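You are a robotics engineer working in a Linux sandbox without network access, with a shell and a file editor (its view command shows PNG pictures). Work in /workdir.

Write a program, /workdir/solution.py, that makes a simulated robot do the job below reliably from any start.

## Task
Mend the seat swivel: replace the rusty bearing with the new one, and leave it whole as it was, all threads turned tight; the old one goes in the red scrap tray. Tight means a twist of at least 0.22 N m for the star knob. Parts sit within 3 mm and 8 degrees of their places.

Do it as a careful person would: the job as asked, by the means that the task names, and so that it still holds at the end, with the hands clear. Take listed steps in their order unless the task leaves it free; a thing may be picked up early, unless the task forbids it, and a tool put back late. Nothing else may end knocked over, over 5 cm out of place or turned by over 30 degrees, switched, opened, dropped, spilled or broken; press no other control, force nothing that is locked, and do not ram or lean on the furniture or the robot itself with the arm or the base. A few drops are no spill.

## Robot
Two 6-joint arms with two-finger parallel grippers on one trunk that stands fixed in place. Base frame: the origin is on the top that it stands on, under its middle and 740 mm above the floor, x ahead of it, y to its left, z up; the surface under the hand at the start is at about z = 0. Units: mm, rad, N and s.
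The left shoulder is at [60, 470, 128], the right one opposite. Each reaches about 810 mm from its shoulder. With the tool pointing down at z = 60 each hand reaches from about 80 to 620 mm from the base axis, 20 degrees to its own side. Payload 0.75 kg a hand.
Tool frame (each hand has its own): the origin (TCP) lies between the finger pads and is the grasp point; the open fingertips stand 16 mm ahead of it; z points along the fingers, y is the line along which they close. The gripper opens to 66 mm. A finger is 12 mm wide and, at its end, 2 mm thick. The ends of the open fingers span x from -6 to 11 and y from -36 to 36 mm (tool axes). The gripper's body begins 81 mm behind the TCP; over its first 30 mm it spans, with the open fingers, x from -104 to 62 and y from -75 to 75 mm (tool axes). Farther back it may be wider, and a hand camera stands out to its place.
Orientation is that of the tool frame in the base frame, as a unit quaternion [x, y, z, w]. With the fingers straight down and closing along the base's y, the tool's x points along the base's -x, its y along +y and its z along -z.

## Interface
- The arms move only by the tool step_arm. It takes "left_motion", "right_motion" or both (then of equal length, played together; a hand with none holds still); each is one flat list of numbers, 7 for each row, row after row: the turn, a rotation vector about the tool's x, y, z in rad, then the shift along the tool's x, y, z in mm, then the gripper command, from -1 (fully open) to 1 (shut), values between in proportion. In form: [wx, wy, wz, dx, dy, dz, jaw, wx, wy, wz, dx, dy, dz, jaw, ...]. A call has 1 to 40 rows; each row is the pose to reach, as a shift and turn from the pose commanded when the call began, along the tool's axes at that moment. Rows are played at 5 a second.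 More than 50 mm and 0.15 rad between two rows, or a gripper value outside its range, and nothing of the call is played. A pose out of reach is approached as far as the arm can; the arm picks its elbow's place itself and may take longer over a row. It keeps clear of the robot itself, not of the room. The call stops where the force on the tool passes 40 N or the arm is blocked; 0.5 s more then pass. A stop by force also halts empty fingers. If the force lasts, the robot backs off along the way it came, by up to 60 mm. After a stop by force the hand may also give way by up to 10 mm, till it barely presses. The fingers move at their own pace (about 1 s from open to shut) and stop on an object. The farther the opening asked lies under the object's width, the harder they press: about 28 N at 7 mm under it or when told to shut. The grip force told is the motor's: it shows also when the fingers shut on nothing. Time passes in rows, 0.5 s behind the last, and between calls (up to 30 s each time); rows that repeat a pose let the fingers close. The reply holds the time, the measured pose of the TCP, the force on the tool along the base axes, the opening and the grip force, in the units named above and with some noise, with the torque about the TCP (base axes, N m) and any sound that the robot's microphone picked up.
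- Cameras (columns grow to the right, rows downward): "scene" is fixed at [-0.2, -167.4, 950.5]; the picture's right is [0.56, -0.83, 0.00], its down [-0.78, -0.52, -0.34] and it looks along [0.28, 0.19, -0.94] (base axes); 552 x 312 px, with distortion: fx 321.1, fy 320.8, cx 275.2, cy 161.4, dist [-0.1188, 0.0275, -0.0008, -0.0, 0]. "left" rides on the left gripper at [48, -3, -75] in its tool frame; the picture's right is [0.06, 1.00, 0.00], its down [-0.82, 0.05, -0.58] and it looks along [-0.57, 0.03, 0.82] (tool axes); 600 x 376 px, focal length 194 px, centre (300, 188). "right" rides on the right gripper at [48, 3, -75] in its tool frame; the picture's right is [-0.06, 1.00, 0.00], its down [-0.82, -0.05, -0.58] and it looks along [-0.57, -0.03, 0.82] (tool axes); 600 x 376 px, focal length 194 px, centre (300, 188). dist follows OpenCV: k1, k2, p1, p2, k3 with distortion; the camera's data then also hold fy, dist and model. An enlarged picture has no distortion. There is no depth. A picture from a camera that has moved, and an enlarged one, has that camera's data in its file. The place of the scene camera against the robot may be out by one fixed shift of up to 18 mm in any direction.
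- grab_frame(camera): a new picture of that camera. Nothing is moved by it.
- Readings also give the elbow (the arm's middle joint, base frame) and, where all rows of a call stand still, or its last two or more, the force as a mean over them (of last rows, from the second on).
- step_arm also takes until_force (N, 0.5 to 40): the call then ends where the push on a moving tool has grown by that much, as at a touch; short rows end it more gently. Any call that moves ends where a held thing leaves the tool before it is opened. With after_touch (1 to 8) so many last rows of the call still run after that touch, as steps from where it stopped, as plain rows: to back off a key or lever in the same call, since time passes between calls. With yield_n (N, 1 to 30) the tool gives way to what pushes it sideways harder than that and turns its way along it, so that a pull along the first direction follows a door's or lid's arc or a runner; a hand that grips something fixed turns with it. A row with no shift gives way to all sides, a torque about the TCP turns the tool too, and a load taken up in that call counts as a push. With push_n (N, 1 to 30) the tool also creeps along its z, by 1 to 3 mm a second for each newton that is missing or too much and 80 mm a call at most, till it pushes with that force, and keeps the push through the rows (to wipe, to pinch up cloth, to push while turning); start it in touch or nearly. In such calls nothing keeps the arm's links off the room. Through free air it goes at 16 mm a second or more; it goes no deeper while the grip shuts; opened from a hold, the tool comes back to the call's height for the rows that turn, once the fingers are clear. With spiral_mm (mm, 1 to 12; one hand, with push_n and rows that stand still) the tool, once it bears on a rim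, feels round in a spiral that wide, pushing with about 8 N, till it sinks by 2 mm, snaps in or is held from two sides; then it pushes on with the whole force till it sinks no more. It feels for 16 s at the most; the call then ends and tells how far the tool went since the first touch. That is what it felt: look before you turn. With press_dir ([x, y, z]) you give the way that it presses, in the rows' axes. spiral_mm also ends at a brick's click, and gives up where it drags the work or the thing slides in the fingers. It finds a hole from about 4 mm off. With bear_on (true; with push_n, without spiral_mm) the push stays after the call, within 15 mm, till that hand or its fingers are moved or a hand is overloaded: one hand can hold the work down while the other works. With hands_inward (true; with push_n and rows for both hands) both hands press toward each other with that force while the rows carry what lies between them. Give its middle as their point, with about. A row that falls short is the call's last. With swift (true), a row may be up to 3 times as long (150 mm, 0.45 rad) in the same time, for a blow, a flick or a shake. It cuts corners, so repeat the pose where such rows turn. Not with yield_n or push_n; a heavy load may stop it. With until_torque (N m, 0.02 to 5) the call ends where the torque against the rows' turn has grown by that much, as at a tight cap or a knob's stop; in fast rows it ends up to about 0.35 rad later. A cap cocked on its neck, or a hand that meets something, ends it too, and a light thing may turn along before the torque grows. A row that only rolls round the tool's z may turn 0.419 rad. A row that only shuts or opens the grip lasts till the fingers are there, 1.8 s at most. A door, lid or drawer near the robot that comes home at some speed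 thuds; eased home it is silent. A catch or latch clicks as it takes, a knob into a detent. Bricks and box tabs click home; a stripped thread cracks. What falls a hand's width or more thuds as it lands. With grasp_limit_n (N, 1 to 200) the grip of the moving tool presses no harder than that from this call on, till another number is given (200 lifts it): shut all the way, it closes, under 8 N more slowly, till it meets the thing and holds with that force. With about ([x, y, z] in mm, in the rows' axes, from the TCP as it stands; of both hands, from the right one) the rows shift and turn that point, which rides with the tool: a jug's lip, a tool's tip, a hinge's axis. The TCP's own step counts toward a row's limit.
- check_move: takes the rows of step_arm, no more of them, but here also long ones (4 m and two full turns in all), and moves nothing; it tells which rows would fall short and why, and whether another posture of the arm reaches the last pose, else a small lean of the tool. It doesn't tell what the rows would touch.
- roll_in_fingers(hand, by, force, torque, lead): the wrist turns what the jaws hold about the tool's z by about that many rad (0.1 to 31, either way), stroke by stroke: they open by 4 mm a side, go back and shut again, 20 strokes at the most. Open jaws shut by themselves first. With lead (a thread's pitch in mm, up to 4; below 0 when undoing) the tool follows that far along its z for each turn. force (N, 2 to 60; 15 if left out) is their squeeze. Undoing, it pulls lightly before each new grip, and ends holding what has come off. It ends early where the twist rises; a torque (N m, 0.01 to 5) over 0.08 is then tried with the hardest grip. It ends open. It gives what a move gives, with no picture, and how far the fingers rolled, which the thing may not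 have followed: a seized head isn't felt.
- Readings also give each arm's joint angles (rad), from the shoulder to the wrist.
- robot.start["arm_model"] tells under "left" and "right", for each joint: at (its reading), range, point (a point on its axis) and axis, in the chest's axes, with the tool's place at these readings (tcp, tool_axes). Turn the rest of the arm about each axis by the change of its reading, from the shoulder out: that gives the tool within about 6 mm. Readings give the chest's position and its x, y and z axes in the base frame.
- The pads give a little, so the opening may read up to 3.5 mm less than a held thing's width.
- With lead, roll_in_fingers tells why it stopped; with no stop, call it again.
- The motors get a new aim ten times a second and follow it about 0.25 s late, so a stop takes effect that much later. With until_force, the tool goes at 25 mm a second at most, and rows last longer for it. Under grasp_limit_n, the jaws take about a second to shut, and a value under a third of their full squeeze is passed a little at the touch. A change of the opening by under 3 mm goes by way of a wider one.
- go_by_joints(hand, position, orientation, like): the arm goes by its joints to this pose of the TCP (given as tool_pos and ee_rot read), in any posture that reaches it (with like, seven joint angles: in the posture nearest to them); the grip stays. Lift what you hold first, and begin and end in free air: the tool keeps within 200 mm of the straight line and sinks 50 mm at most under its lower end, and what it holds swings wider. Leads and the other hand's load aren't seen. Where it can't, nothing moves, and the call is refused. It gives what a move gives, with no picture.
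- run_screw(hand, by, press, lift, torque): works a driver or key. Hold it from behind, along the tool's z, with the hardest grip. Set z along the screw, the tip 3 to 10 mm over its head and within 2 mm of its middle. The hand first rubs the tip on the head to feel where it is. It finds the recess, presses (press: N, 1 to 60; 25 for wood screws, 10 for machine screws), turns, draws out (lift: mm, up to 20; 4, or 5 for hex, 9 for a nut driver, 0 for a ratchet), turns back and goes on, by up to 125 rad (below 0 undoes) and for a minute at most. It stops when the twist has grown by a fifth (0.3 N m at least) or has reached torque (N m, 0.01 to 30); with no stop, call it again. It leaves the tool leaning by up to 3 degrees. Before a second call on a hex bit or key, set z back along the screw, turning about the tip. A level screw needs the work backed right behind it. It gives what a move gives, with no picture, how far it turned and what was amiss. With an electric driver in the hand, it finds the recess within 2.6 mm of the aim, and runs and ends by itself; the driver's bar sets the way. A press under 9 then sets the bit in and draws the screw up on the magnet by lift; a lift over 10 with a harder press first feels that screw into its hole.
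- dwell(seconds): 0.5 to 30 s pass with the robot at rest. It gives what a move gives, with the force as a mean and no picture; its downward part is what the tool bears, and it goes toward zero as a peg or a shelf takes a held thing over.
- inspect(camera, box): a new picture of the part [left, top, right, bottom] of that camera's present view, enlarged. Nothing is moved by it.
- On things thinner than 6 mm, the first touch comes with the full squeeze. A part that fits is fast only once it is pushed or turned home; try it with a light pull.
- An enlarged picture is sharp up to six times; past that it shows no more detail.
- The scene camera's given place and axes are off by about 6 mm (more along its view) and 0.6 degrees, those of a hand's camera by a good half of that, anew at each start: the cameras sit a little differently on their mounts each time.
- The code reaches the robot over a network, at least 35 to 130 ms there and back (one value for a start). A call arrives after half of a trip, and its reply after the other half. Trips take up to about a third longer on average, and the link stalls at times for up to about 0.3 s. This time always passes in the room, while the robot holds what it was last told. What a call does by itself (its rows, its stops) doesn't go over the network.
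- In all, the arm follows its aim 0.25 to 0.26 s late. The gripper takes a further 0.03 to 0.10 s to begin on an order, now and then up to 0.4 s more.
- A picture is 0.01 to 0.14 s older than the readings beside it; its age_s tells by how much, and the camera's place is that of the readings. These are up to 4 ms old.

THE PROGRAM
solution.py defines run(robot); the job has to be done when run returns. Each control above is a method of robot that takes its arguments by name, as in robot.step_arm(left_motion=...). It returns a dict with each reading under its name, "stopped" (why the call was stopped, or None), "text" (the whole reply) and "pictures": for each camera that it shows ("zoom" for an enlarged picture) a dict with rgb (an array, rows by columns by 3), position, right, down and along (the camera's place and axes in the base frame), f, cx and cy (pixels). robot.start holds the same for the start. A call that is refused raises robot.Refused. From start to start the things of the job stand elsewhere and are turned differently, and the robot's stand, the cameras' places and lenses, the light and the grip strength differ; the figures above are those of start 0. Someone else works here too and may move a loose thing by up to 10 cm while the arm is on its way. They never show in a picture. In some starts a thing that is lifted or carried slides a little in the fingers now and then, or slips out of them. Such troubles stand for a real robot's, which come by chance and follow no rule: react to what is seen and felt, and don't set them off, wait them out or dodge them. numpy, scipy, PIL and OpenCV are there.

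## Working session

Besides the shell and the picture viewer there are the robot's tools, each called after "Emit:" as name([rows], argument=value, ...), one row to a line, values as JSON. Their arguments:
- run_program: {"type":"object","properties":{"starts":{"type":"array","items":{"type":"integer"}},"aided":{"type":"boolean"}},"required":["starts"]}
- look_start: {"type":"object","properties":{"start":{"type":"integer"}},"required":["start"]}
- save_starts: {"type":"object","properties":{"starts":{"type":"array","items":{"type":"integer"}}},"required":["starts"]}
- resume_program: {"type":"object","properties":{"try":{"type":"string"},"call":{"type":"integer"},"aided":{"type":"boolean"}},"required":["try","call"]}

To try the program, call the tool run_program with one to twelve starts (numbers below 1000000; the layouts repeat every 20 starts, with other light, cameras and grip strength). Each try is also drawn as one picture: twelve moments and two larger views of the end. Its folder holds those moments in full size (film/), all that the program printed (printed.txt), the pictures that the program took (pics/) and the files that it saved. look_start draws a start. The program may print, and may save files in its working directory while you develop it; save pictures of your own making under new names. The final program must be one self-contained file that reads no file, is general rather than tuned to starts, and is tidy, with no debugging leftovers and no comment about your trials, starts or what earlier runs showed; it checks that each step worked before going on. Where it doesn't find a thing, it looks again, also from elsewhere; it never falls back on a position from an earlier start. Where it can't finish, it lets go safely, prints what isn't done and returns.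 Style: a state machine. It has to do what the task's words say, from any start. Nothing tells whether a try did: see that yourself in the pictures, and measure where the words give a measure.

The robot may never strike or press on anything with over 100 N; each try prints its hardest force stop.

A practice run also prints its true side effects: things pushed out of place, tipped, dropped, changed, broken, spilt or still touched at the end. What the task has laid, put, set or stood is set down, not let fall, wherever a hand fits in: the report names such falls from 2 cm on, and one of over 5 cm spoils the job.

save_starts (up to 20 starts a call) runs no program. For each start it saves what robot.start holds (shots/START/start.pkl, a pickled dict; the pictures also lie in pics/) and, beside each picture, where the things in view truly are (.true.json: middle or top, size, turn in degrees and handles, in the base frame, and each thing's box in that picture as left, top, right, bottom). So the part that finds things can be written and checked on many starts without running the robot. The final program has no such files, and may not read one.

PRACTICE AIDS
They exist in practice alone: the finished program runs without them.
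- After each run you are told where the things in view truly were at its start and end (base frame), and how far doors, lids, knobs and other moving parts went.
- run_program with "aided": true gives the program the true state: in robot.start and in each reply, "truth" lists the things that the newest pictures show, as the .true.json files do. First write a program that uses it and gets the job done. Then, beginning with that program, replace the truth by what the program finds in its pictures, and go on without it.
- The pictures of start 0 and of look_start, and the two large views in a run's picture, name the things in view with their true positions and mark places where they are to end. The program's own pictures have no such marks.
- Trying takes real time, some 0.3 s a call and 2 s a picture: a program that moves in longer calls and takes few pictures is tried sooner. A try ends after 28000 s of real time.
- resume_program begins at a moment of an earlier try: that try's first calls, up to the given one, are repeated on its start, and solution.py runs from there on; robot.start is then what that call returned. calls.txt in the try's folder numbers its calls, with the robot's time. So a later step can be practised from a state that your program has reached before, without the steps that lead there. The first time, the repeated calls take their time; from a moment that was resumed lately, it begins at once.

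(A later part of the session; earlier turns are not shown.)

```bash
cd /workdir; sed -n 1,400p src/f_job.py
```

```text
# ---------------------------------------------------------------- the job

SAG = 22.0
ROLL = 2.8
PITCH = 1.25
TIGHT = 0.34
STEEP = 0.6
SLANT = 0.08
PATIENCE = 500
SETBACK = 20
LOOKOUTS = ((250, 170), (200, 20), (340, 260), (150, 200))


def apart(frame, other):
    return np.linalg.norm(frame[:2, 3] - other[:2, 3])


def turned(frame, other):
    return np.linalg.norm(difference(frame, other)[:3])


def grip_pose(arm, part, frame, turn, lean):
    """The tool's pose for pinching a part that lies at `frame`; it slants as the part does."""
    tool = arm.pointing(frame[:3, 3] + part.pinch * UP, turn, lean, (2.5 if lean else 0.0, 0.0, 10.0))
    return frame @ inv(level(frame)) @ tool


def open_for(part):
    return min(part.width + (27.0 if part.width > 35 else 14.0), 66.0)


class Job:
    """The state machine. Each state is a method that does one step, checks it and returns the next state."""

    def __init__(self, robot):
        self.arms = [Arm(robot, side) for side in ("left", "right")]
        self.old = make_bearing("rusty bearing", ((0.38, 0.9), (0.3, 0.9)))
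        self.new = make_bearing("new bearing", ((-0.2, 0.17), (-0.2, 0.25)))
        self.spider, self.collar, self.knob, self.tray = make_spider(), make_collar(), make_knob(), make_tray()
        self.stack = [self.old, self.spider, self.collar, self.knob]
        self.wanted = [self.new] + self.stack[1:]
        self.stand = self.spider_yaw = None
        self.scrapped = self.tight = self.jammed = self.reviewed = False
        self.arm = self.part = self.grip = self.held = self.bound = self.goal = None
        self.patience, self.fumbles, self.strokes = PATIENCE, 0, 0
        self.blocked, self.vantages = [], list(LOOKOUTS)

    # ---- what is where

    def seat(self, part, yaw=0.0):
        return self.stand @ pose(rot_z(yaw), (0.0, 0.0, part.seat))

    def on_table(self):
        things = self.wanted + [self.old, self.tray]
        return [thing for thing in things if thing.frame is not None and thing not in self.stack]

    def obstacles(self, but):
        things = [apply(thing.frame, thing.points) for thing in self.on_table() + self.stack if thing is not but]
        return np.concatenate(things + [apply(self.stand, STAND_POINTS), SURROUNDINGS + self.stand[:3, 3], TRUNK])

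    def grounded(self, frame):
        """The pose of a loose part that lies about here: on the table, on the stand or on an arm of the spider."""
        across = np.abs(apply(inv(self.stand), frame[:3, 3])[:2])
        ground = FOOT[:, 2].max() if across.max() < 45 else PLATE[:, 2].max() if (across < [60, 75]).all() else 0.0
        return lifted(level(frame), (ARM_TOP if frame[2, 3] > 60 else ground) - frame[2, 3])

    def seated(self, part):
        """Whether a part on the post was last seen down on its seat, and the spider turned as it was at first."""
        turn = wrap(yaw_of(inv(self.stand) @ part.frame) - self.spider_yaw, part.period) if part is self.spider else 0.0
        return abs(part.frame[2, 3] - part.seat) < 2.5 and abs(turn) < 0.08

    def left_to_do(self):
        return (["the rusty bearing is not in the scrap tray"] * (not self.scrapped)
                + [f"the {part.name} is not on the post" for part in self.wanted if part not in self.stack]
                + ["the star knob is not tight"] * (not self.tight)
                + ["the swivel has not been seen to be whole"] * (not self.reviewed))

    # ---- looking

    def glimpse(self, arm):
        """A first sight of the stand, from high up: its fit, and its place and turn by the arm's readings."""
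        for (x, y), proof in zip(self.vantages, (0.9, 0.85, 0.75, 0.7)):
            arm.go(arm.pointing(np.array([x, arm.sign * max(y, 200.0), 290.0])))
            if arm.calibrate(proof):
                picture = arm.look()
                fit = find_stand(picture)
                show('find stand', picture, fit)  # dev
                if fit.found:
                    seen = picture.camera @ fit.frame
                    upright = rot_z(yaw_of(seen)) @ seen[:3, :3].T
                    return fit, arm.read[:3, 3] + upright @ (seen - arm.read)[:3, 3], yaw_of(seen)
        raise Trouble("the stand is not to be seen")

    def sight(self, arm, proof=0.75):
        """Correct the arm's readings by a picture of the stand; False if it doesn't show where it was.
        A surprising picture is believed only after the arm has had time to come to rest."""
        bodies = [apply(inv(self.stand) @ part.frame, body) for part in self.stack for body in part.bodies]
        for rested in (False, True):
            if rested:
                arm.note(arm.robot.dwell(seconds=3.0))
            fit = match_stand(arm.look(apply(self.stand, np.r_[PLATE, STUD]), 16), self.stand, bodies, proof)
            if fit is None:
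                continue
            surprise = np.linalg.norm((self.stand @ inv(fit.frame) @ inv(arm.mount) - arm.tool)[:3, 3])
            if surprise > 3 * arm.error.doubt(arm.joints, arm.load) + 3.0:
                say('SURPRISE', surprise, arm.error.doubt(arm.joints, arm.load))  # dev
                if not rested:
                    continue
                self.jog_stand(surprise)
            arm.learn(fit, self.stand)
            return True
        return False

    def regain_stand(self, arm, proof=0.75):
        """Bring the camera over the stand and sight it; if it isn't there, search for it anew."""
        for x, y in LOOKOUTS:
            out = unit((self.stand[:3, 3] - arm.chain.shoulder) * [1, 1, 0])
            self.travel(arm, arm.pointing(self.stand[:3, 3] - 45 * out + 185 * UP, lean=0.1))
            if self.sight(arm, proof):
                return
            self.travel(arm, arm.pointing(np.array([x, arm.sign * y, 260.0]), lean=0.14))
            picture = arm.look()
            fit = find_stand(picture)
            if fit.found:
                seen, yaw = picture.camera @ fit.frame, yaw_of(self.stand)
                moved = pose(rot_z(yaw + wrap(yaw_of(seen) - yaw, np.pi)), seen[:3, 3] * [1, 1, 0])
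                for part in self.stack:
                    part.frame = moved @ inv(self.stand) @ part.frame
                self.stand = moved
                self.jog_stand(8.0)
            proof = min(proof, 0.6)
        raise Trouble("the stand is not to be seen")

    def jog_stand(self, distance):
        """Allow for the stand having slid by about that much."""
        for arm in self.arms:
            arm.error.epoch += distance ** 2

    def look_at(self, arm, thing, guess, reach):
        steps = reach * np.r_[np.eye(3), -np.eye(3)]
        return arm.look(np.concatenate([apply(guess, thing.points) + step for step in steps]), 4)

    def check(self, arm, part, guess, reach, turn=0.12):
        """Look closely for a part on the post near the guessed pose, and note where it is."""
        above = self.stack[self.stack.index(part) + 1:] if part in self.stack else []
        hiding = [apply(other.frame, body) for other in above for body in other.bodies]
        if part is not self.knob:
            hiding += [apply(self.stand, STUD)] + [apply(self.stand, SHANK_END)] * (part is not self.collar)
        fit = match(self.look_at(arm, part, guess, reach), part, guess, reach, turn, hidden_by=hiding)
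        if fit is not None:
            part.frame = level(fit.frame)
        return fit is not None

    def guesses(self, arm, thing):
        """Where a loose thing may be: where it last was, or where the whole picture shows its like.
        A part that has fallen may also lie on an arm of the spider, or lean on something."""
        if thing.frame is not None:
            yield thing.frame
        picture, forms, tried = arm.look(), thing.forms(), []
        grounds = [(0.0, np.inf)] + [(ARM_TOP, self.spider.radius)] * (thing.fallen and self.spider in self.stack)
        for (ground, farthest), form in product(grounds, forms):
            for guess in candidates(picture, form, ground, 2 if form.tip else 3):
                if 25 < apart(guess, self.stand) < farthest and all(apart(guess, other) > 10 for other in tried):
                    tried.append(guess)
                    yield self.grounded(guess)
        if thing.fallen and thing is not self.knob:
            for guess in candidates(picture, forms[0], 20.0, 2, 0.1):
                fit = match_leaning(picture, forms[0], guess)
                if fit is not None:
                    yield fit.frame

    def sightings(self, arm, thing):
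        """Look closely at each guess, for each way that the thing may lie: how sure it is, its tip, pose and picture.
        Less of a fallen part need show where it has been seen before, as what it fell against may hide some."""
        for guess in self.guesses(arm, thing):
            picture, slanted = self.look_at(arm, thing, guess, 14), slant_of(guess) > SLANT
            for form in thing.forms():
                credit = 0.12 * (thing.fallen and guess is thing.frame and form.tip == thing.tip)
                form.proof -= credit
                if form.tip:
                    turn = thing.forms()[0].period if form.tip == np.pi else form.period
                    fit = match(picture, form, self.grounded(guess), 12, turn / 2, 0.06, depth=2.0)
                else:
                    turn = form.period / 2 if thing.fallen and not slanted or thing is self.knob else 0.2
                    fit = match(picture, form, guess, 12, turn, 0.15 if slanted else 0.015)
                if fit is None:
                    continue
                height = abs((fit.frame - self.grounded(fit.frame))[2, 3])
                sure = fit.share + credit * (apart(fit.frame, guess) < 5)
                if slanted and not form.tip and slant_of(fit.frame) > SLANT:
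                    yield sure - 0.03, 0.0, fit.frame, picture
                elif not form.tip or height < 5 + arm.error.doubt(arm.joints, arm.load):
                    yield sure - 0.01 * height, form.tip, level(fit.frame), picture

    def spot(self, arm, thing):
        """Look for a loose thing from where the arm is, and note the surest sighting; False if there is none."""
        seen = []
        for sighting in self.sightings(arm, thing):
            seen.append(sighting)
            if not thing.fallen or sighting[0] > 0.88:
                break
        if not seen:
            return False
        _, tip, frame, picture = max(seen, key=lambda sighting: sighting[0])
        if thing is self.tray:
            middle = picture.project(apply(inv(picture.camera), frame[:3, 3]))
            thing.move_to(pose(frame[:3, :3], on_plane(picture, middle, 0.0)))
        else:
            thing.lie(tip).move_to(frame)
        if thing is self.old:
            self.scrapped = amid(picture, thing, self.tray)
        say('spotted', thing.name, 'tip', round(tip, 2), frame[:3, 3], 'slant', round(slant_of(frame), 2), 'scrapped', self.scrapped)  # dev
        return True

    def seek(self, thing):
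        """Look for a thing on the table, from more and more places."""
        if any(self.spot(arm, thing) for arm in self.arms):
            return
        nearer = thing.frame is not None and thing.frame[1, 3] < 0
        for x, y in LOOKOUTS:
            for arm in self.arms[::-1] if nearer else self.arms:
                self.travel(arm, arm.pointing(np.array([x, arm.sign * y, 200.0]), lean=0.14))
                if self.spot(arm, thing):
                    return
        raise Trouble(f"the {thing.name} is not to be seen")

    def hold(self, frame):
        """Note that the part in the fingers is at this pose."""
        self.held = inv(self.arm.tool) @ frame
        self.arm.carried = [apply(self.held, body) for body in self.part.bodies]

    def check_load(self):
        """See how the part lies in the fingers; it may have slid, or swung about the pads."""
        arm, part = self.arm, self.part
        if not self.gripping():
            raise Trouble(f"the {part.name} is no longer in the fingers")
        picture = arm.look(apply(arm.tool @ self.held, part.points), 30, load=False)
        for pivot, reach in [(0.0, 5), (0.0, 14)] + [(way * angle, 8) for angle in (0.2, 0.4, 0.6) for way in (1, -1)]:
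            guess = arm.tool @ PADS @ pose(rot([0.0, pivot, 0.0])) @ inv(PADS) @ self.held
            fit = match(picture, part, guess, reach, 0.025 * reach, 0.017 * reach)
            if fit is not None:
                return self.hold(fit.frame)
        raise Trouble(f"the {part.name} has shifted in the fingers")

    def well_held(self):
        """Whether the part still lies in the fingers much as it was gripped. The knob must turn on the wrist's axis."""
        moved = self.grip @ self.held
        slide, tilt = np.linalg.norm(moved[:2, 3] + self.part.pinch * moved[:2, 2]), np.linalg.norm(moved[:2, 2])
        say('held', self.part.name, 'slide', round(slide, 1), 'z', round(moved[2, 3], 1), 'tilt', round(tilt, 3))  # dev
        if self.part is self.knob:
            return slide < 3.0 and tilt < 0.07 and -8.0 < moved[2, 3]
        return slide < 7.0 and tilt < 0.2 and self.part.pinch - self.part.height - 3.0 < moved[2, 3]

    def gripping(self):
        return -5.0 < self.arm.opening - self.part.width < 3.0

    # ---- moving about

    def clear_height(self, arm):
        """The TCP's height at which the hand and its load pass over the stand."""
        things = self.stack + [thing for thing in self.on_table() if self.held is None or thing is not self.part]
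        top = max([POST_TOP] + [apply(thing.frame, thing.points)[:, 2].max() for thing in things])
        return top + (15.0 if arm.carried else 11.0) + arm.hang()

    def travel(self, arm, target):
        """Go up, across and down to the target, with the other arm out of the way."""
        for other in self.arms:
            if other is not arm and not other.parked:
                self.park(other)
        self.cross(arm, target)

    def cross(self, arm, target):
        """A wide turn of the wrist goes by way of its middle, so that it never runs into its end."""
        line = np.linspace(arm.tool[:2, 3], target[:2, 3], 20)
        near = np.linalg.norm(line - self.stand[:2, 3], axis=1).min() < 160
        height = self.clear_height(arm) if near else 60.0 + arm.hang()
        if apart(arm.tool, target) > 12 or turned(arm.tool, target) > 0.7:
            arm.rise(height)
            if abs(arm.rolled) > 1.5 and lean_of(arm.tool) < 0.4:
                arm.roll(-arm.rolled)
                arm.rise(height)
            if turned(arm.tool, target) > 2.0:
                arm.go(arm.pointing(arm.tool[:3, 3] + SAG * UP))
            arm.go(lifted(target, max(height + SAG - target[2, 3], 0.0)))
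        arm.glide(arm.toward(target), 16.0)

    def park(self, arm):
        self.cross(arm, arm.pointing(np.array([255.0, arm.sign * 320.0, 235.0])))
        arm.parked = True

    def let_go(self):
        arm, part = self.arm, self.part
        part.frame = level(arm.tool @ self.held)
        arm.set_jaw(open_for(part))
        self.held, arm.carried, arm.load = None, [], 0.0

    # ---- planning

    def moves(self):
        """What is to be done next, from what is on the post: pairs of a part and where it is bound, the best first.
        Parts that lie on the stand or awry are cleared away first; one that can't go straight on is put down anew."""
        askew = any(part is not self.knob and not self.seated(part) for part in self.stack)
        if askew or self.jammed or self.stack != self.wanted[:len(self.stack)]:
            part, bound = self.stack[-1], "tray" if self.stack[-1] is self.old else "table"
        elif not self.scrapped:
            part, bound = self.old, "tray"
        elif self.stack != self.wanted:
            part, bound = self.wanted[len(self.stack)], "post"
        elif not self.tight:
            part, bound = self.knob, "post"
        else:
            return []
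        astray = [other for other in self.wanted if other not in self.stack and apart(other.frame, self.stand) < 110]
        astray += [other for other in self.wanted + [self.old] if slant_of(other.frame) > SLANT]
        astray += [self.old] * bool(self.old.tip)
        first = [(other, "table") for other in astray if other is not part]
        return first + [(part, "upright" if part.tip else bound), (part, "table")]

    def strain(self, arm, tool, obstacles):
        """How awkward a pose is for the arm; infinite if it is short of reach or of room, or too much for the wrist."""
        out, turn, lean = apart(tool, self.stand), arm.turn_of(tool), lean_of(tool)
        slack = min(arm.slack(tool), arm.slack(lifted(tool, (POST_TOP + 32 if out < 160 else 90) - tool[2, 3])))
        room = hand_room(apply(inv(tool), obstacles), open_for(self.part)) if out > 20 else np.inf
        cramped = 220 - np.linalg.norm(arm.chain.wrist(tool)[:2])
        in_line = abs(unit(tool[:2, 2]) @ unit(tool[:2, 3] - arm.chain.shoulder[:2])) > 0.6
        if slack < -8 or room < -2 or cramped > 45 or abs(turn) > 2.3 or lean > (STEEP if in_line else 0.92):
            return np.inf
        narrow = 0.8 * max(45 - slack, 0) + 3 * max(14 - room, 0) + 0.5 * max(cramped, 0)
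        return 4 * abs(turn) + 30 * abs(tool[2, 1]) + narrow

    def free_spots(self, arm, part, taken):
        """Places on the table, away from the points taken, where a part can wait; the handiest first."""
        spots = np.array([(x, y) for x in range(int(part.radius) + 70, 341, 20) for y in range(-340, 341, 20)], float)
        gaps = cKDTree(taken[:, :2]).query(spots)[0] - part.radius
        slack = np.array([arm.chain.slack(pose(DOWN, (*spot, 40.0))) for spot in spots])
        out, way, reach = (np.linalg.norm(spots - place[:2], axis=1)
                           for place in (self.stand[:3, 3], part.frame[:3, 3], arm.chain.shoulder))
        cost = 0.6 * out + 0.4 * way + 0.4 * reach + 6 * np.maximum(45 - gaps, 0) + 3 * np.maximum(185 - out, 0)
        chosen = []
        for k in np.argsort(cost):
            usable = gaps[k] > 12 and slack[k] > 10 and reach[k] > 230
            if usable and all(np.abs(spots[k] - other[:2]).max() > 30 for other in chosen):
                chosen.append(np.r_[spots[k], 0.0])
        return chosen[:16]

    def places(self, arm):
        """Where the part may go, the best first. A small part that is put by leaves room for the spider."""
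        if self.bound == "post":
            return [self.seat(self.part)[:3, 3]]
        if self.bound == "tray":
            return [np.r_[self.tray.frame[:2, 3], TRAY_FLOOR]]
        taken = np.concatenate([self.obstacles(self.part)] + self.blocked)
        if self.old in self.stack and self.spider in self.stack and self.part is not self.spider:
            for spot in self.free_spots(arm, self.spider, taken)[:1]:
                kept = [spot + ring(share * self.spider.radius, 0) for share in (0.3, 0.65, 1)]
                taken = np.concatenate([taken] + kept)
        return self.free_spots(arm, self.part, taken)

    def righting_strain(self, arm, frame, obstacles):
        """How awkward it would be to pick the tipped part up from this pose and swing it on the spot."""
        part, turn = self.part, yaw_of(frame) - arm.heading(frame[:3, 3])
        tools = [grip_pose(arm, part, frame, turn + np.pi * (lean > 0), lean) for lean in part.leans[-2:]]
        swing = frame @ inv(part.righting) @ inv(frame)
        return min(min(self.strain(arm, tool, obstacles), 120) + min(self.strain(arm, swing @ tool, obstacles), 60)
                   for tool in tools)

    def aim(self, arm, tool, held, places):
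        """The least strain with which the part, held like this, gets from the tool's pose to one of the places,
        and its pose there. The wrist swings best sideways, so a steeply leaning hand is kept across the arm."""
        part = self.part
        obstacles = self.obstacles(part)
        if self.bound == "post" and part is self.spider:
            goals = [(20.0 * (k > 0), self.seat(part, self.spider_yaw + k * np.pi / 2)) for k in range(4)]
        else:
            steep, across = max(lean_of(tool), lean_of(inv(held))) > STEEP, np.copysign(np.pi / 2, arm.turn_of(tool))
            turns = [across] if steep else [0.0, -0.5, 0.5, -1.0, 1.0] + [across] * bool(part.tip)
            yaw = yaw_of(inv(held)) + np.pi
            goals = [(2.0 * rank, pose(rot_z(arm.heading(place) + turn - yaw), place))
                     for rank, place in enumerate(places) for turn in turns]
            if part.tip and self.bound == "table":
                goals = [(cost + 0.4 * self.righting_strain(arm, goal, obstacles), goal) for cost, goal in goals]
        return min(((cost + self.strain(arm, goal @ inv(held), obstacles), goal) for cost, goal in goals),
                   key=lambda option: option[0], default=(np.inf, None))

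    def plan(self):
        """Choose the arm and its grip for the part, to suit both where it is and where it is bound.
        To fetch a loose part out of a tight corner, the hand may lean farther than it otherwise does."""
        part, options = self.part, []
        leans = part.leans + (0.0, -0.2, -0.4) * int(slant_of(part.frame) > SLANT)
        if self.bound == "table" and part not in self.stack:
            leans += 0.3, 0.45, 0.58, 0.75
        obstacles = self.obstacles(part)
        carried = part.frame @ part.righting if self.bound == "upright" else part.frame
        for arm in self.arms:
            places, turns, step = self.places(arm), span(1.5, 0.5), min(part.period, np.pi)
            if step:
                turns = wrap(yaw_of(part.frame) - arm.heading(part.frame[:3, 3]), step) + step * span(1, 1)
            for lean, turn in product(leans, turns):
```

```bash
cd /workdir; sed -n 400,780p src/f_job.py
```

```text
            for lean, turn in product(leans, turns):
                tool = grip_pose(arm, part, part.frame, turn, lean)
                strain = 20 * abs(lean) + self.strain(arm, tool, obstacles) - 0.02 * arm.slack(tool)
                if strain < np.inf:
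                    strain += 20 * abs(lean) * (not part.tip) + 2 * (arm is not self.arm)
                    strain += self.aim(arm, tool, inv(tool) @ carried, places if part.tip else places[:2])[0]
                    options.append((strain, arm, inv(part.frame) @ tool))
        for strain, arm, grip in sorted(options, key=lambda option: option[0]):
            if strain < np.inf and arm.clears_trunk(part.frame @ grip):
                self.arm, self.grip = arm, grip
                say('plan', part.name, self.bound, 'strain', round(strain, 1), arm.side, round(lean_of(grip), 2), round(arm.turn_of(part.frame @ grip), 2))  # dev
                return True
        say('plan', part.name, self.bound, 'none')  # dev
        return False

    # ---- states

    def survey(self):
        """Find the stand with both hand cameras; it is the mark that all places are reckoned from."""
        fits, places, yaws = zip(*[self.glimpse(arm) for arm in self.arms])
        gap = wrap(yaws[1] - yaws[0], np.pi)
        if abs(gap) > 0.25 or np.linalg.norm((places[1] - places[0])[:2]) > 60:
            self.vantages.append(self.vantages.pop(0))
            raise Trouble("the cameras disagree about the stand")
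        self.stand = pose(rot_z(yaws[0] + gap / 2), np.mean(places, 0) * [1, 1, 0])
        for arm, fit, yaw in zip(self.arms, fits, yaws):
            arm.learn(fit, self.stand @ pose(rot_z(np.pi * round(wrap(yaw - yaw_of(self.stand)) / np.pi))), 1.0)
        for part in self.stack:
            part.frame = self.seat(part)
        say('stand', self.stand[:3, 3], np.degrees(yaw_of(self.stand)))  # dev
        return self.study

    def study(self):
        """Let each arm that can reach the stand sight it from near by, and see how the spider is turned."""
        slacks = {arm: arm.slack(pose(DOWN, self.stand[:3, 3] + 150 * UP)) for arm in self.arms}
        for arm in sorted(self.arms, key=slacks.get):
            if slacks[arm] > -70:
                self.arm = arm
                self.regain_stand(arm, 0.6)
        if self.arm is None or not self.check(self.arm, self.spider, self.seat(self.spider), 8, np.pi / 4):
            raise Trouble("the spider is not to be seen")
        self.spider_yaw = yaw_of(inv(self.stand) @ self.spider.frame)
        self.spider.frame = self.seat(self.spider, self.spider_yaw)
        self.sight(self.arm)
        return self.find_things

    def find_things(self):
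        """Find the tray and the new bearing."""
        self.seek(self.tray)
        self.seek(self.new)
        return self.choose

    def choose(self):
        """Take up the most pressing move that a hand can make."""
        if self.patience < 0:
            return self.finish
        if self.spider_yaw is None:
            return self.study
        if self.new.frame is None:
            return self.find_things
        moves = self.moves()
        for self.part, self.bound in moves:
            if self.plan():
                return self.approach
        if moves:
            raise Trouble(f"no hand can get at the {self.part.name}")
        return self.review

    def approach(self):
        """Bring the open hand over the part in two steps, looking at it after each."""
        arm, part = self.arm, self.part
        arm.set_jaw(open_for(part))
        mounted = part in self.stack
        tool = part.frame @ self.grip
        for gap in (max(self.clear_height(arm) - tool[2, 3], 30.0) if mounted else 75.0 - 25 * lean_of(tool), 20.0):
            expected, tip = part.frame, part.tip
            self.travel(arm, lifted(expected @ self.grip, gap))
            if mounted:
                if not self.sight(arm) or not self.check(arm, part, expected, 5, part.period / 2):
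                    raise Trouble(f"the {part.name} is not to be seen on the post")
                if part is self.knob:
                    return self.wind
            else:
                if not self.spot(arm, part):
                    self.seek(part)
                    return self.choose
                changed = apart(part.frame, expected) > 25 or turned(part.frame, expected) > 0.3 or part.tip != tip
                if changed or not arm.clears_trunk(part.frame @ self.grip):
                    return self.choose
        return self.grasp

    def grasp(self):
        """Come down on the part and shut the fingers."""
        arm, part = self.arm, self.part
        arm.settle(part.frame @ self.grip, 0.8, 1.3)
        arm.set_jaw(0.0)
        say('shut', part.name, arm.opening, (inv(arm.tool) @ part.frame @ self.grip)[:3, 3])  # dev
        if not self.gripping():
            raise Trouble(f"the fingers have missed the {part.name}")
        self.hold(part.frame)
        if part in self.stack:
            self.jog_stand(0.5)
            if part is self.knob:
                return self.screw if self.bound == "post" else self.unscrew
        return self.lift

    def wind(self):
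        """Turn the open hand back to where a stroke begins, with the fingers square to the knob's lobes."""
        arm, knob = self.arm, self.knob
        self.strokes += 1
        if self.strokes > 16:
            raise Trouble("the star knob turns without end")
        way = 1 if self.bound == "post" else -1
        roll = -way * ROLL - arm.rolled
        arm.roll(roll + way * (way * (yaw_of(arm.tool) + np.pi - roll - yaw_of(knob.frame)) % knob.period))
        turns = 0.2, knob.period / 2
        if not self.sight(arm) or not any(self.check(arm, knob, knob.frame, 4, turn) for turn in turns):
            raise Trouble("the star knob is not to be seen on the post")
        heading = yaw_of(arm.tool) + np.pi
        heading += wrap(yaw_of(knob.frame) - heading, knob.period)
        self.grip = inv(knob.frame) @ grip_pose(arm, knob, knob.frame, heading - arm.heading(knob.frame[:3, 3]), 0.0)
        say('knob', (inv(self.stand) @ knob.frame)[:3, 3], np.degrees(yaw_of(knob.frame)))  # dev
        return self.grasp

    def comes_off(self):
        """Pull at the held knob, a little harder than the joints' friction; True if it rises."""
        arm = self.arm
        command, z = arm.command, arm.tool[2, 3]
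        for _ in range(5):
            before = arm.tool[2, 3]
            arm.glide(lifted(arm.command, 2.5))
            say('  pull', round(arm.tool[2, 3] - z, 1), round(arm.push, 1))  # dev
            if arm.push < (-18 if arm.tool[2, 3] < before + 0.6 else -24):
                break
            if arm.tool[2, 3] > z + 3:
                return True
        arm.glide(command, 5.0)
        return False

    def unscrew(self):
        """One stroke anticlockwise."""
        arm = self.arm
        self.tight = False
        if self.strokes == 1:
            arm.roll(-0.24, 0.06)
        angle = -ROLL - arm.rolled
        arm.roll(angle, sink=PITCH * angle / (2 * np.pi))
        if self.knob.frame[2, 3] > THREAD_START - 2.5 and self.comes_off():
            return self.lift
        self.let_go()
        return self.wind

    def lift(self):
        """Lift the part straight off the post or the table."""
        arm, part = self.arm, self.part
        mounted = part in self.stack
        if mounted:
            self.stack.remove(part)
        self.jammed, self.strokes, self.fumbles, arm.load = False, 0, 0, part.load
        arm.rise(self.clear_height(arm) if mounted else arm.tool[2, 3] + 25)
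        self.check_load()
        if mounted and not self.sight(arm, 0.6):
            raise Trouble("the stand is not where it was")
        if self.bound == "upright":
            arm.rise(arm.tool[2, 3] + 30)
            self.held, self.bound = self.held @ part.righting, "table"
            part.lie(part.next_tip)
        return self.carry

    def carry(self):
        """Take the part over to where it is bound."""
        arm, part = self.arm, self.part
        if self.fumbles > 2 or self.patience < 0 or self.bound == "post" and not self.well_held():
            self.bound = "table"
        strain, self.goal = self.aim(arm, arm.tool, self.held, self.places(arm))
        say('aim', part.name, self.bound, round(strain, 1), self.goal is not None and self.goal[:3, 3])  # dev
        if strain == np.inf:
            if self.bound == "table":
                self.blocked.clear()
                raise Trouble(f"there is no room for the {part.name}")
            self.bound = "table"
            return self.carry
        gap = POST_TOP + 14 - part.seat if self.bound == "post" else 90.0
        self.travel(arm, lifted(self.goal, gap) @ inv(self.held))
        if self.fumbles <= 2:
            self.check_load()
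        if self.bound == "post":
            return self.line_up
        if self.bound == "tray":
            if not self.spot(arm, self.tray):
                self.seek(self.tray)
                return self.carry
            if apart(self.tray.frame, self.goal) > 10:
                return self.carry
        return self.lay

    def lay(self):
        """Set the part down on the table or in the tray, and see that it lies there."""
        arm, part = self.arm, self.part
        tool = self.goal @ inv(self.held)
        tool = lifted(tool, max(self.goal[2, 3] - apply(tool, HAND_CORNERS)[:, 2].min(), 0.0))
        z = tool[2, 3]
        arm.glide(arm.toward(lifted(tool, 20.0)), 12.0)
        arm.lower(tool, [z + 7, z], z - 20)
        if self.fumbles <= 2 and arm.tool[2, 3] > z + 5:
            self.check_load()
            if arm.tool[2, 3] - arm.hang() > self.goal[2, 3] + (16 if self.bound == "tray" else 12):
                raise Trouble(f"the {part.name} does not get down")
        arm.ease()
        self.let_go()
        arm.rise(arm.tool[2, 3] + 50)
        if not self.spot(arm, part):
            raise Trouble(f"the {part.name} does not lie where it was put")
        return self.choose

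    def line_up(self):
        """Bring the part's bore exactly over the post."""
        arm, part = self.arm, self.part
        if part is self.knob:
            arm.roll(-ROLL - arm.rolled)
            self.goal = pose(rot_z(yaw_of(arm.tool @ self.held)), self.goal[:3, 3])
        for _ in range(4):
            if not self.sight(arm):
                raise Trouble("the stand is not where it was")
            above = lifted(self.goal, POST_TOP + 5 - part.seat) @ inv(self.held)
            if apart(above, arm.tool) < 0.8 and abs((above - arm.tool)[2, 3]) < 3:
                break
            arm.settle(above, 0.5, 2.0)
            self.check_load()
        return self.insert if part is not self.knob or self.well_held() else self.carry

    def insert(self):
        """Lower the part down the post to its seat, or the knob onto the start of the thread."""
        arm, part = self.arm, self.part
        line = self.goal @ inv(self.held)
        entry = line[2, 3] + part.entry - part.seat
        rest = THREAD_START if part is self.knob else part.seat
        depth = line[2, 3] + rest - part.seat
        self.jog_stand(0.5)
        arm.lower(line, [entry, depth], depth - 7, entry - 2)
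        if abs(arm.tool[2, 3] - depth) > 1.2:
            self.check_load()
        part.frame = level(arm.tool @ self.held)
        say('inserted', part.name, 'over rest', round(part.frame[2, 3] - rest, 1), (arm.tool - line)[:2, 3])  # dev
        if not self.gripping() or part.frame[2, 3] > rest + 1.8:
            raise Trouble(f"the {part.name} does not go down the post")
        self.stack.append(part)
        if part is self.knob:
            return self.screw
        arm.ease()
        self.let_go()
        arm.rise(arm.tool[2, 3] + 25)
        if not self.sight(arm) or not self.check(arm, part, self.goal, 4) or not self.seated(part):
            raise Trouble(f"the {part.name} does not sit in its place")
        say('seated', part.name, (inv(self.stand) @ part.frame)[:3, 3], np.degrees(yaw_of(inv(self.stand) @ part.frame)))  # dev
        return self.choose

    def screw(self):
        """One stroke clockwise, slowly near the end; near the start a pull tells whether the thread has caught."""
        arm, knob = self.arm, self.knob
        z = knob.frame[2, 3]
        starting, ending = z > THREAD_START - 1.0, z < knob.seat + 2.8
        if starting and self.strokes:
            arm.glide(lifted(arm.command, -4.0))
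        angle = ROLL - arm.rolled
        if arm.roll(angle, 0.07 if ending else 0.25, PITCH * angle / (2 * np.pi), until_torque=0.15):
            if ending:
                return self.tighten
            self.jammed = True
            raise Trouble("the star knob jams")
        say('stroke', round(arm.tool[2, 3], 1), round(arm.push, 1), round(arm.twist, 2))  # dev
        if starting:
            arm.ease()
            if self.comes_off():
                self.stack.remove(knob)
                raise Trouble("the thread has not caught")
        self.let_go()
        return self.wind

    def tighten(self):
        """Turn on in small steps until the twist is well over what counts as tight."""
        arm = self.arm
        for _ in range(30):
            say('  tighten', round(arm.rolled, 3), round(arm.twist, 3), round(rotvec(inv(arm.read) @ arm.command)[2], 3))  # dev
            if arm.twist >= TIGHT or arm.rolled > ROLL + 0.1:
                break
            arm.roll(0.03)
        self.tight = arm.twist >= TIGHT
        self.let_go()
        return self.choose if self.tight else self.wind

    def review(self):
        """Look the finished swivel over."""
        arm = self.arm
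        arm.rise(self.clear_height(arm))
        self.regain_stand(arm)
        for part, turn in ((self.knob, self.knob.period / 2), (self.spider, 0.12)):
            if not self.check(arm, part, part.frame, 4, turn) or not self.seated(part):
                raise Trouble(f"the {part.name} does not sit in its place")
            say('final', part.name, (inv(self.stand) @ part.frame)[:3, 3], np.degrees(yaw_of(inv(self.stand) @ part.frame)))  # dev
        self.reviewed = True
        return self.finish

    def finish(self):
        """Set down what may still be held, and take the hands away."""
        if self.held is not None:
            self.arm.lower(self.arm.tool, [0.0], 0.0)
            self.let_go()
        for arm in self.arms:
            if not arm.parked and self.stand is not None:
                self.park(arm)

    def recover(self):
        """After a setback: try again with what is still in the fingers, or else get the hand clear."""
        arm, part = self.arm, self.part
        if self.stand is None:
            return self.survey
        if part is None:
            return self.choose
        if self.held is not None and self.gripping() and part not in self.stack:
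            self.fumbles += 1
            if self.bound == "table" and self.goal is not None and apart(arm.tool, self.goal) < 30:
                self.blocked.append(apply(self.goal, part.points))
            arm.rise(self.clear_height(arm) if apart(arm.tool, self.stand) < 160 else 50 + arm.hang())
            return self.carry
        if self.held is not None:
            self.let_go()
        arm.set_jaw(open_for(part))
        arm.rise(self.clear_height(arm))
        return self.take_stock

    def take_stock(self):
        """See where the part last handled is now: on the table below the hand, on the post, or elsewhere."""
        arm, part = self.arm, self.part
        if part in self.stack:
            self.stack.remove(part)
        part.frame = lying = lifted(level(part.frame), -part.frame[2, 3])
        part.fallen = True
        if apart(lying, self.stand) < 60 or not self.spot(arm, part):
            self.regain_stand(arm, 0.6)
            part.lie(0.0)
            for z in np.arange(part.seat + 3, part.entry + 5, 9.0):
                guess = pose(lying[:3, :3], self.stand[:3, 3] + z * UP)
                if self.check(arm, part, guess, 6, part.period / 2) and apart(part.frame, self.stand) < 5:
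                    self.stack.append(part)
                    return self.choose
            part.frame = lying
            self.seek(part)
        self.jammed = False
        if part is self.old:
            self.spot(arm, self.tray)
        return self.choose

    def step(self, state, refusal):
        """Run one state and return the next. Patience wears with each state, and faster with each setback:
        when it is used up the job is wound up, and when that fails too it is left."""
        self.patience -= 1
        try:
            state = state()
        except (Trouble, refusal) as trouble:
            print(f"Setback: {trouble}")
            self.patience -= SETBACK
            state = self.recover
        if state is None or self.patience < -6 * SETBACK:
            return None
        return self.finish if self.patience < -3 * SETBACK else state


def run(robot):
    job = Job(robot)
    state = job.survey
    while state is not None:
        enter(job, state)  # dev
        state = job.step(state, robot.Refused)
    undone = job.left_to_do()
    print("Not done: " + "; ".join(undone) if undone else "The swivel is mended.")
```

```bash
cd /workdir; cat dev/dbg.py; cat dev/ed.py; grep -h "tip1.6\|tip1.0\|tip3.1" runs/03*/say.txt | awk '{print}' | head -5
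```

```text
# ---- development harness
import pickle as _pk, os as _os, time as _time, traceback as _tb, sys as _sys, types as _types, io as _io
np.set_printoptions(precision=2, suppress=True, linewidth=200)
_LOG = []; _SNAP = {}; _TXT = []; _OUT = ['.']; _N = [0]; _BASE = [0]
_mod = _types.ModuleType('devmod'); _sys.modules['devmod'] = _mod
for _k, _v in list(globals().items()):
    if isinstance(_v, type) and _v.__module__ == Job.__module__ and _k != 'Job':
        _v.__module__ = 'devmod'; setattr(_mod, _k, _v)
Job.__module__ = 'devmod'; _mod.Job = Job
_PIX = []; Fit.marks = ()
def marked(fit, hit):
    fit.marks = np.concatenate(_PIX), hit
    return fit
def _n(): return len(_LOG) + _BASE[0]
def say(*a):
    _TXT.append(' '.join([f'[{_n()}]'] + [str(x) for x in a]))
def show(name, pic, fit, *extra):
    _N[0] += 1
    im = (np.clip(pic.rgb / 255, 0, 1) ** .7 * 255).astype(np.uint8)[:, :, ::-1].copy()
    if len(fit.marks):
        for q, h in zip(*fit.marks[:2]): cv2.circle(im, tuple(int(v) for v in np.round(q)), 1, (0, 255, 255) if h else (0, 0, 255), -1)
    cv2.putText(im, f'c{_n()} {name} {fit.found}/{fit.sought}', (4, 370), 0, .5, (255, 255, 0), 1)
    cv2.imwrite(f'{_OUT[0]}/f{_n():04d}_{_N[0]:03d}_{name.replace(" ", "_")}.jpg', im, [cv2.IMWRITE_JPEG_QUALITY, 85])
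    say('  see', name, f'{fit.found}/{fit.sought}={fit.share:.2f}', *extra)
class _P(_pk.Pickler):
    def persistent_id(s, o): return 'robot' if isinstance(o, _Rec) else 'view' if isinstance(o, np.ndarray) and o.ndim == 3 and o.shape[0] > 300 else None
def enter(job, state):
    say('STATE', state.__name__, job.part.name if job.part else '', job.bound, job.arm.side if job.arm else '', 't', _TIME[0])
    b = _io.BytesIO(); _P(b).dump((job, state.__name__)); _SNAP[_n()] = b.getvalue()
    if _SET[0] > STOP_AFTER or len(_LOG) > MAX_CALLS: raise _End()
_TIME = [0]; _SET = [0]; MAX_CALLS = 1100
def _pack(r):
    r = dict(r)
    r['pictures'] = {k: {**p, 'rgb': cv2.imencode('.png', np.asarray(p['rgb']))[1]} for k, p in (r.get('pictures') or {}).items()}
    return r
def _unpack(r):
    r = dict(r)
    r['pictures'] = {k: {**p, 'rgb': cv2.imdecode(p['rgb'], 1)} for k, p in r['pictures'].items()}
    return r
class _End(BaseException): pass
_STD = ('stops so far', 'time', 'left_', 'right_', 'chest', 'left joints', 'right joints', 'taken')
class _Rec:
    def __init__(s, robot, past=None):
        s.robot = robot; s.past = past
        s.start = _unpack(past['start']) if past else robot.start
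        s.Refused = robot.Refused if robot else type('Refused', (Exception,), {})
        s.first = _pack(s.start)
    def __getattr__(s, name):
        def f(**kw):
            if len(_LOG) > MAX_CALLS + 100: raise _End()
            if s.robot is None:
                n = _n() - s.past['base']
                if n >= len(s.past['log']): raise _End()
                nm, _, r = s.past['log'][n]
                if nm != name: say('REPLAY DIVERGES', nm, name); raise _End()
                _LOG.append((nm, kw, r)); r = _unpack(r)
            else:
                try: r = getattr(s.robot, name)(**kw)
                except s.Refused as e: say('REFUSED', name, e); raise
                _LOG.append((name, kw, _pack(r)))
            _TIME[0] = r.get('time', _TIME[0])
            extra = [l for l in r['text'].split('\n') if l and not l.startswith(_STD) and 'times; it has' not in l]
            if extra or r['stopped']: say('  >>', name, {k: v for k, v in kw.items() if 'motion' not in k}, r['stopped'], '|', ' | '.join(extra))
            return r
        return f
_print = print
def print(*a):
    _SET[0] += str(a[0]).startswith('Setback')
    say('PRINT', *a); _print(f'[{_n()}]', *a)
def _load(blob, rec):
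    u = _pk.Unpickler(_io.BytesIO(blob)); u.persistent_load = lambda k: rec if k == 'robot' else None
    return u.load()
def _go_on(job, state, robot):
    while state is not None:
        enter(job, state)
        state = job.step(state, robot.Refused)
    print('left to do:', job.left_to_do())
_run = run
def run(robot, past=None, at=None):
    rec = _Rec(robot, past); t0 = _time.time()
    try:
        if SNAP is not None or at is not None:
            _BASE[0], blob = (at, past['snap'][at]) if at is not None else SNAP
            job, name = _load(blob, rec); job.patience = PATIENCE; _upgrade(job); _fill(job)
            _go_on(job, HOOK(job, name), rec)
        else: _run(rec)
    except _End: say('END')
    except Exception: print(_tb.format_exc(), 'CRASH')
    print('real', round(_time.time() - t0), 'cpu', round(_time.process_time()), 'sim', _TIME[0], 'pics', sum(1 for l in _LOG if l[2]['pictures']))
    open(_OUT[0] + '/say.txt', 'w').write('\n'.join(_TXT) + '\n')
    if robot is not None: _pk.dump({'start': rec.first, 'log': _LOG, 'snap': _SNAP, 'base': _BASE[0]}, open('log.pkl', 'wb'))
class Knob: pass
Knob.__module__ = 'devmod'; _mod.Knob = Knob
def _upgrade(job):
    if hasattr(job.old, 'fallen'): return
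    new = dict(old=make_bearing(job.old.name, job.old.tints), new=make_bearing(job.new.name, job.new.tints), spider=make_spider(), collar=make_collar(), knob=make_knob(), tray=make_tray())
    swap = {id(getattr(job, k)): v for k, v in new.items()}
    for k, v in new.items():
        v.frame = getattr(job, k).frame
    job.stack = [swap[id(p)] for p in job.stack]; job.wanted = [swap[id(p)] for p in job.wanted]
    if job.part is not None: job.part = swap[id(job.part)]
    for k, v in new.items(): setattr(job, k, v)
def HOOK(job, name): return getattr(job, name)
SNAP = None
STOP_AFTER = 99
def _fill(job):
    for a in job.arms:
        if not hasattr(a, 'spare'): a.spare = a.chain.slack(a.read) - a.chain.slack(a.tool)
    if not hasattr(job, 'reviewed'): job.reviewed = False
    if not hasattr(job, 'jammed'): job.jammed = False
C,D,E,F,B='/workdir/src/c_models.py','/workdir/src/d_arm.py','/workdir/src/e_see.py','/workdir/src/f_job.py','/workdir/src/b_fit.py'
def sub(f, a, b, n=1):
    s=open(f).read(); assert s.count(a)>=1, (f,a); assert n==0 or s.count(a)==n,(f,a,s.count(a)); open(f,'w').write(s.replace(a,b))
def between(f, a, b, new):
    s=open(f).read(); i=s.index(a); j=s.index(b,i+1) if b else len(s); open(f,'w').write(s[:i]+new+s[j:])
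[178]   see brass collar tip1.6 50/114=0.44 z 20.0 tint [-0.2   0.22] off [ 7.26 -4.01  0.96] [ -0.8   -1.8  -82.26]
[249]   see rusty bearing tip1.6 59/147=0.40 z 0.1 tint [0.59 0.56] off [14.53 -3.39  0.08] [ -0.91  -2.43 -28.75]
[138]   see star knob tip1.0 56/150=0.37 z 22.1 tint [-0.05  0.12] off [ 6.55 -9.04  3.06] [  2.87  -4.26 -32.92]
[138]   see star knob tip1.6 121/203=0.60 z 20.1 tint [-0.15  0.15] off [ -2.53 -10.03   1.15] [ -0.23  -1.73 179.18]
[138]   see star knob tip3.1 83/263=0.32 z 20.7 tint [0.08 0.05] off [11.58 -9.2   1.67] [-3.42  0.9  -5.3 ]
```

```bash
cd /workdir; for n in "bearing tip" "collar tip" "knob tip"; do echo "== $n"; cat runs/*/say.txt | grep "see .*$n" | sed -E 's/.*=([01]\.[0-9]+) z.*/\1/' | awk '{b=int($1*20)/20; h[b]++} END{for(k in h) print k, h[k]}' | sort -n | awk '$1>=0.55' | tr '\n' ';'; echo; done; grep -H "spotted .*\(bearing\|collar\) tip 1" runs/*/say.txt | cut -c1-150 | head -40
```

```text
== bearing tip
0.55 11;0.6 10;0.65 7;0.7 6;0.75 4;0.8 1;0.85 1;0.9 1;0.95 5;1 4;
== collar tip
0.55 102;0.6 79;0.65 25;0.7 19;0.75 3;0.8 3;0.85 3;0.9 3;0.95 4;1 7;
== knob tip
0.55 58;0.6 34;0.65 23;0.7 18;0.75 9;0.8 6;0.85 4;0.9 12;0.95 13;1 2;
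runs/031_start91/say.txt:[269] spotted rusty bearing tip 1.57 [383.67 -71.59  22.37] slant 0.0 scrapped False
runs/031_start91/say.txt:[273] spotted rusty bearing tip 1.57 [386.8  -70.64  21.2 ] slant 0.0 scrapped False
runs/031_start91/say.txt:[275] spotted rusty bearing tip 1.57 [386.87 -70.27  21.1 ] slant 0.0 scrapped False
runs/031_start99/say.txt:[247] spotted rusty bearing tip 1.57 [ 363.7  -179.12    5.97] slant 0.0 scrapped True
runs/032_start99/say.txt:[247] spotted rusty bearing tip 1.57 [ 363.62 -179.22    5.71] slant 0.0 scrapped True
runs/038_start123/say.txt:[304] spotted new bearing tip 1.57 [ 183.21 -164.06    0.55] slant 0.0 scrapped True
```

```bash
cd /workdir; grep -H "see .*collar tip" runs/*/say.txt | grep -E "=(0\.[789]|1\.0)" | cut -c1-120 | head -50; grep -H "see .*bearing tip" runs/*/say.txt | grep -E "=(0\.[789]|1\.0)" | cut -c1-120
```

```text
runs/018_start37/say.txt:[165]   see brass collar tip1.6 126/129=0.98 z 0.2 tint [0.24 1.07] off [-1.71 -0.58  0.15] [  
runs/018_start37/say.txt:[336]   see brass collar tip1.6 111/122=0.91 z -0.4 tint [0.27 1.  ] off [-0.75  0.96 -0.6 ] [-
runs/018_start37/say.txt:[338]   see brass collar tip1.6 151/169=0.89 z -0.0 tint [0.27 0.77] off [-0.66  0.43  0.4 ] [-
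runs/018_start37/say.txt:[344]   see brass collar tip1.6 97/97=1.00 z 27.1 tint [0.25 0.95] off [ 0.3   0.19 -0.3 ] [-0.
runs/018_start37/say.txt:[346]   see brass collar tip1.6 96/96=1.00 z 86.3 tint [0.25 0.93] off [ 0.05  0.06 -1.58] [ 0.
runs/018_start37/say.txt:[357]   see brass collar tip1.6 128/142=0.90 z -0.4 tint [0.26 0.69] off [ 0.36  0.21 -0.14] [0
runs/018_start37/say.txt:[359]   see brass collar tip1.6 89/104=0.86 z -20.0 tint [0.26 0.89] off [ -3.84   0.05 -19.55]
runs/018_start37/say.txt:[361]   see brass collar tip1.6 108/144=0.75 z -30.3 tint [0.26 1.04] off [ -5.05  -2.58 -10.35
runs/018_start37/say.txt:[364]   see brass collar tip1.6 80/84=0.95 z -1.6 tint [0.24 0.81] off [ 7.87  1.03 -1.57] [0.1
runs/018_start37/say.txt:[366]   see brass collar tip1.6 93/111=0.84 z -9.6 tint [0.28 0.68] off [-0.7   0.91 -8.05] [ 0
runs/018_start37/say.txt:[368]   see brass collar tip1.6 120/149=0.81 z -17.8 tint [0.28 1.09] off [-4.1  -1.63 -8.22] [
runs/018_start37/say.txt:[373]   see brass collar tip1.6 81/83=0.98 z -2.1 tint [0.24 0.79] off [ 5.37  0.77 -2.13] [ 0.
runs/018_start37/say.txt:[375]   see brass collar tip1.6 99/117=0.85 z -0.8 tint [0.26 0.63] off [-0.19  0.43  1.37] [ 0
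runs/018_start37/say.txt:[377]   see brass collar tip1.6 161/161=1.00 z -0.2 tint [0.26 0.43] off [0.49 0.44 0.52] [0.36
runs/018_start37/say.txt:[383]   see brass collar tip1.6 105/105=1.00 z 26.5 tint [0.19 0.35] off [-0.22 -0.42 -0.28] [-
runs/027_start76/say.txt:[236]   see brass collar tip1.6 24/32=0.75 z 0.7 tint [0.55 0.44] off [14.37 -9.55  0.68] [  0.
runs/027_start76/say.txt:[316]   see brass collar tip1.6 24/34=0.71 z 0.8 tint [0.55 0.44] off [ 0.42 -3.54  0.84] [-0.1
runs/027_start76/say.txt:[408]   see brass collar tip1.6 28/40=0.70 z 3.7 tint [0.31 0.63] off [  1.17 -16.03   3.7 ] [ 
runs/027_start76/say.txt:[430]   see brass collar tip1.6 29/39=0.74 z -0.2 tint [0.57 0.46] off [ 0.83  2.71 -0.2 ] [  0
runs/027_start76/say.txt:[648]   see brass collar tip1.6 26/35=0.74 z -0.0 tint [0.51 0.41] off [15.75  3.24 -0.02] [  0
runs/027_start76/say.txt:[730]   see brass collar tip1.6 26/35=0.74 z -3.1 tint [0.48 0.43] off [ 9.64 13.04 -3.13] [-0.
runs/030_start90/say.txt:[256]   see brass collar tip1.6 106/112=0.95 z -0.0 tint [0.24 0.98] off [-6.45  5.71 -0.02] [ 
runs/030_start94/say.txt:[185]   see brass collar tip1.6 104/111=0.94 z -1.8 tint [0.3  1.14] off [ 0.21 -0.91 -1.76] [ 
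runs/030_start96/say.txt:[233]   see brass collar tip1.6 55/76=0.72 z 23.6 tint [0.2  0.13] off [-7.13 -7.81 -1.41] [ -0
runs/030_start96/say.txt:[242]   see brass collar tip1.6 71/100=0.71 z -1.7 tint [0.01 0.03] off [-10.16   4.89  -1.65] 
runs/030_start96/say.txt:[244]   see brass collar tip1.6 69/95=0.73 z 30.0 tint [0.24 0.17] off [7.99 7.68 5.03] [ 0.05 
runs/031_start88/say.txt:[199]   see brass collar tip1.6 24/31=0.77 z -0.5 tint [0.56 0.49] off [-0.88  4.41 -0.52] [-0.
runs/031_start90/say.txt:[441]   see brass collar tip1.6 22/30=0.73 z 1.7 tint [0.46 0.4 ] off [ 9.72 -1.2   1.75] [ -0.
runs/031_start90/say.txt:[516]   see brass collar tip1.6 26/36=0.72 z -1.0 tint [0.44 0.39] off [ 8.89  4.33 -1.01] [ -0
runs/031_start92/say.txt:[367]   see brass collar tip1.6 24/30=0.80 z 26.0 tint [0.19 0.13] off [12.68 11.95  0.99] [ 0.
runs/031_start92/say.txt:[370]   see brass collar tip1.6 18/18=1.00 z -0.8 tint [0.31 1.08] off [-6.93 -9.84 -0.79] [  0
runs/031_start92/say.txt:[372]   see brass collar tip1.6 41/56=0.73 z -0.3 tint [0.11 0.1 ] off [ 6.19  7.65 -0.28] [  0
runs/031_start92/say.txt:[379]   see brass collar tip1.6 19/19=1.00 z -0.9 tint [0.31 1.13] off [-7.03 -9.74 -0.92] [ 0.
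runs/031_start92/say.txt:[381]   see brass collar tip1.6 40/57=0.70 z 1.5 tint [0.11 0.1 ] off [6.15 9.08 1.48] [  0.61 
runs/031_start92/say.txt:[388]   see brass collar tip1.6 19/19=1.00 z -0.8 tint [0.31 1.17] off [-6.93 -9.85 -0.77] [   
runs/031_start94/say.txt:[276]   see brass collar tip1.6 33/47=0.70 z 17.7 tint [0.34 0.3 ] off [ 2.33  0.79 -1.26] [ 0.
runs/031_start94/say.txt:[299]   see brass collar tip1.6 73/103=0.71 z 2.5 tint [0.04 0.09] off [-12.09  -2.94   2.5 ] [
runs/031_start94/say.txt:[349]   see brass collar tip1.6 34/46=0.74 z 18.4 tint [0.29 0.27] off [-0.09 -4.37 -0.6 ] [ 0.
runs/031_start94/say.txt:[350]   see brass collar tip1.6 33/46=0.72 z 17.5 tint [0.31 0.32] off [ 1.04 12.3  -1.46] [-0.
runs/031_start94/say.txt:[420]   see brass collar tip1.6 33/47=0.70 z 17.2 tint [0.3 0.3] off [ 2.88  7.02 -1.76] [ 0.22
runs/031_start94/say.txt:[493]   see brass collar tip1.6 32/46=0.70 z 18.4 tint [0.27 0.27] off [ 0.25 -2.38 -0.58] [ 0.
runs/031_start97/say.txt:[188]   see brass collar tip1.6 33/47=0.70 z -0.3 tint [0.12 0.11] off [ 1.24  7.02 -0.35] [ -0
runs/019_start20/say.txt:[235]   see new bearing tip1.6 164/164=1.00 z 89.8 tint [ 0.01 -0.01] off [-0.1  -0.03 -0.28] [
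runs/019_start20/say.txt:[238]   see new bearing tip1.6 164/164=1.00 z 82.2 tint [ 0.01 -0.01] off [-0.   -0.01 -0.01] [
runs/019_start20/say.txt:[241]   see new bearing tip1.6 164/164=1.00 z 82.5 tint [ 0.01 -0.01] off [-0.  0.  0.] [ 0.01 
runs/030_start90/say.txt:[325]   see rusty bearing tip1.6 71/93=0.76 z 0.1 tint [0.55 0.47] off [-7.37  4.91  0.11] [  0
runs/030_start90/say.txt:[326]   see rusty bearing tip1.6 37/45=0.82 z -0.5 tint [0.57 0.51] off [ 7.05  1.61 -0.54] [-0
runs/030_start90/say.txt:[329]   see rusty bearing tip1.6 36/46=0.78 z -0.2 tint [0.57 0.51] off [16.84 -8.46 -0.16] [ -
runs/030_start90/say.txt:[350]   see rusty bearing tip1.6 87/124=0.70 z -3.4 tint [0.57 0.51] off [ 6.45 -2.14 -3.4 ] [-
runs/030_start90/say.txt:[354]   see rusty bearing tip1.6 86/123=0.70 z -3.6 tint [0.57 0.52] off [-10.55  -3.26  -3.58]
runs/030_start90/say.txt:[374]   see rusty bearing tip1.6 88/125=0.70 z -2.7 tint [0.57 0.5 ] off [-1.32 -1.04 -2.66] [-
runs/030_start90/say.txt:[375]   see rusty bearing tip1.6 88/124=0.71 z -3.1 tint [0.58 0.52] off [ 0.36  0.16 -3.13] [-
runs/031_start91/say.txt:[264]   see rusty bearing tip1.6 18/19=0.95 z 26.7 tint [0.66 0.84] off [16.06 -5.48  1.68] [ -
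runs/031_start91/say.txt:[268]   see rusty bearing tip1.6 123/168=0.73 z 24.4 tint [0.54 0.48] off [-2.44 14.44  5.42] [
runs/031_start91/say.txt:[269]   see rusty bearing tip1.6 117/136=0.86 z 22.4 tint [0.55 0.49] off [  1.1  -12.11   3.37
runs/031_start91/say.txt:[273]   see rusty bearing tip1.6 187/197=0.95 z 21.2 tint [0.58 0.56] off [0.02 3.27 2.2 ] [ 0.
runs/031_start91/say.txt:[275]   see rusty bearing tip1.6 193/198=0.97 z 21.1 tint [0.61 0.61] off [-0.34  0.18  2.1 ] [
runs/031_start91/say.txt:[282]   see rusty bearing tip1.6 146/151=0.97 z 46.4 tint [0.63 0.65] off [-0.7   0.1  -0.64] [
runs/031_start91/say.txt:[287]   see rusty bearing tip0.8 129/129=1.00 z 97.7 tint [0.57 0.49] off [-0.08 -0.39 -0.12] [
runs/031_start96/say.txt:[305]   see rusty bearing tip1.6 38/51=0.75 z 17.9 tint [0.06 0.16] off [-7.97 13.58 -1.11] [-0
runs/031_start99/say.txt:[247]   see rusty bearing tip1.6 195/203=0.96 z 6.0 tint [0.61 0.48] off [6.7  7.54 5.97] [-0.3
runs/032_start99/say.txt:[247]   see rusty bearing tip1.6 191/203=0.94 z 5.7 tint [0.58 0.43] off [6.65 7.65 5.71] [-0.1
runs/034_start123/say.txt:[276]   see new bearing tip1.6 110/140=0.79 z 19.0 tint [0.02 0.02] off [ 0.85 -5.93  0.01] [ 
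runs/038_start123/say.txt:[301]   see new bearing tip1.6 96/134=0.72 z 0.5 tint [0.18 0.05] off [-4.29  0.94  0.55] [ 0.
```

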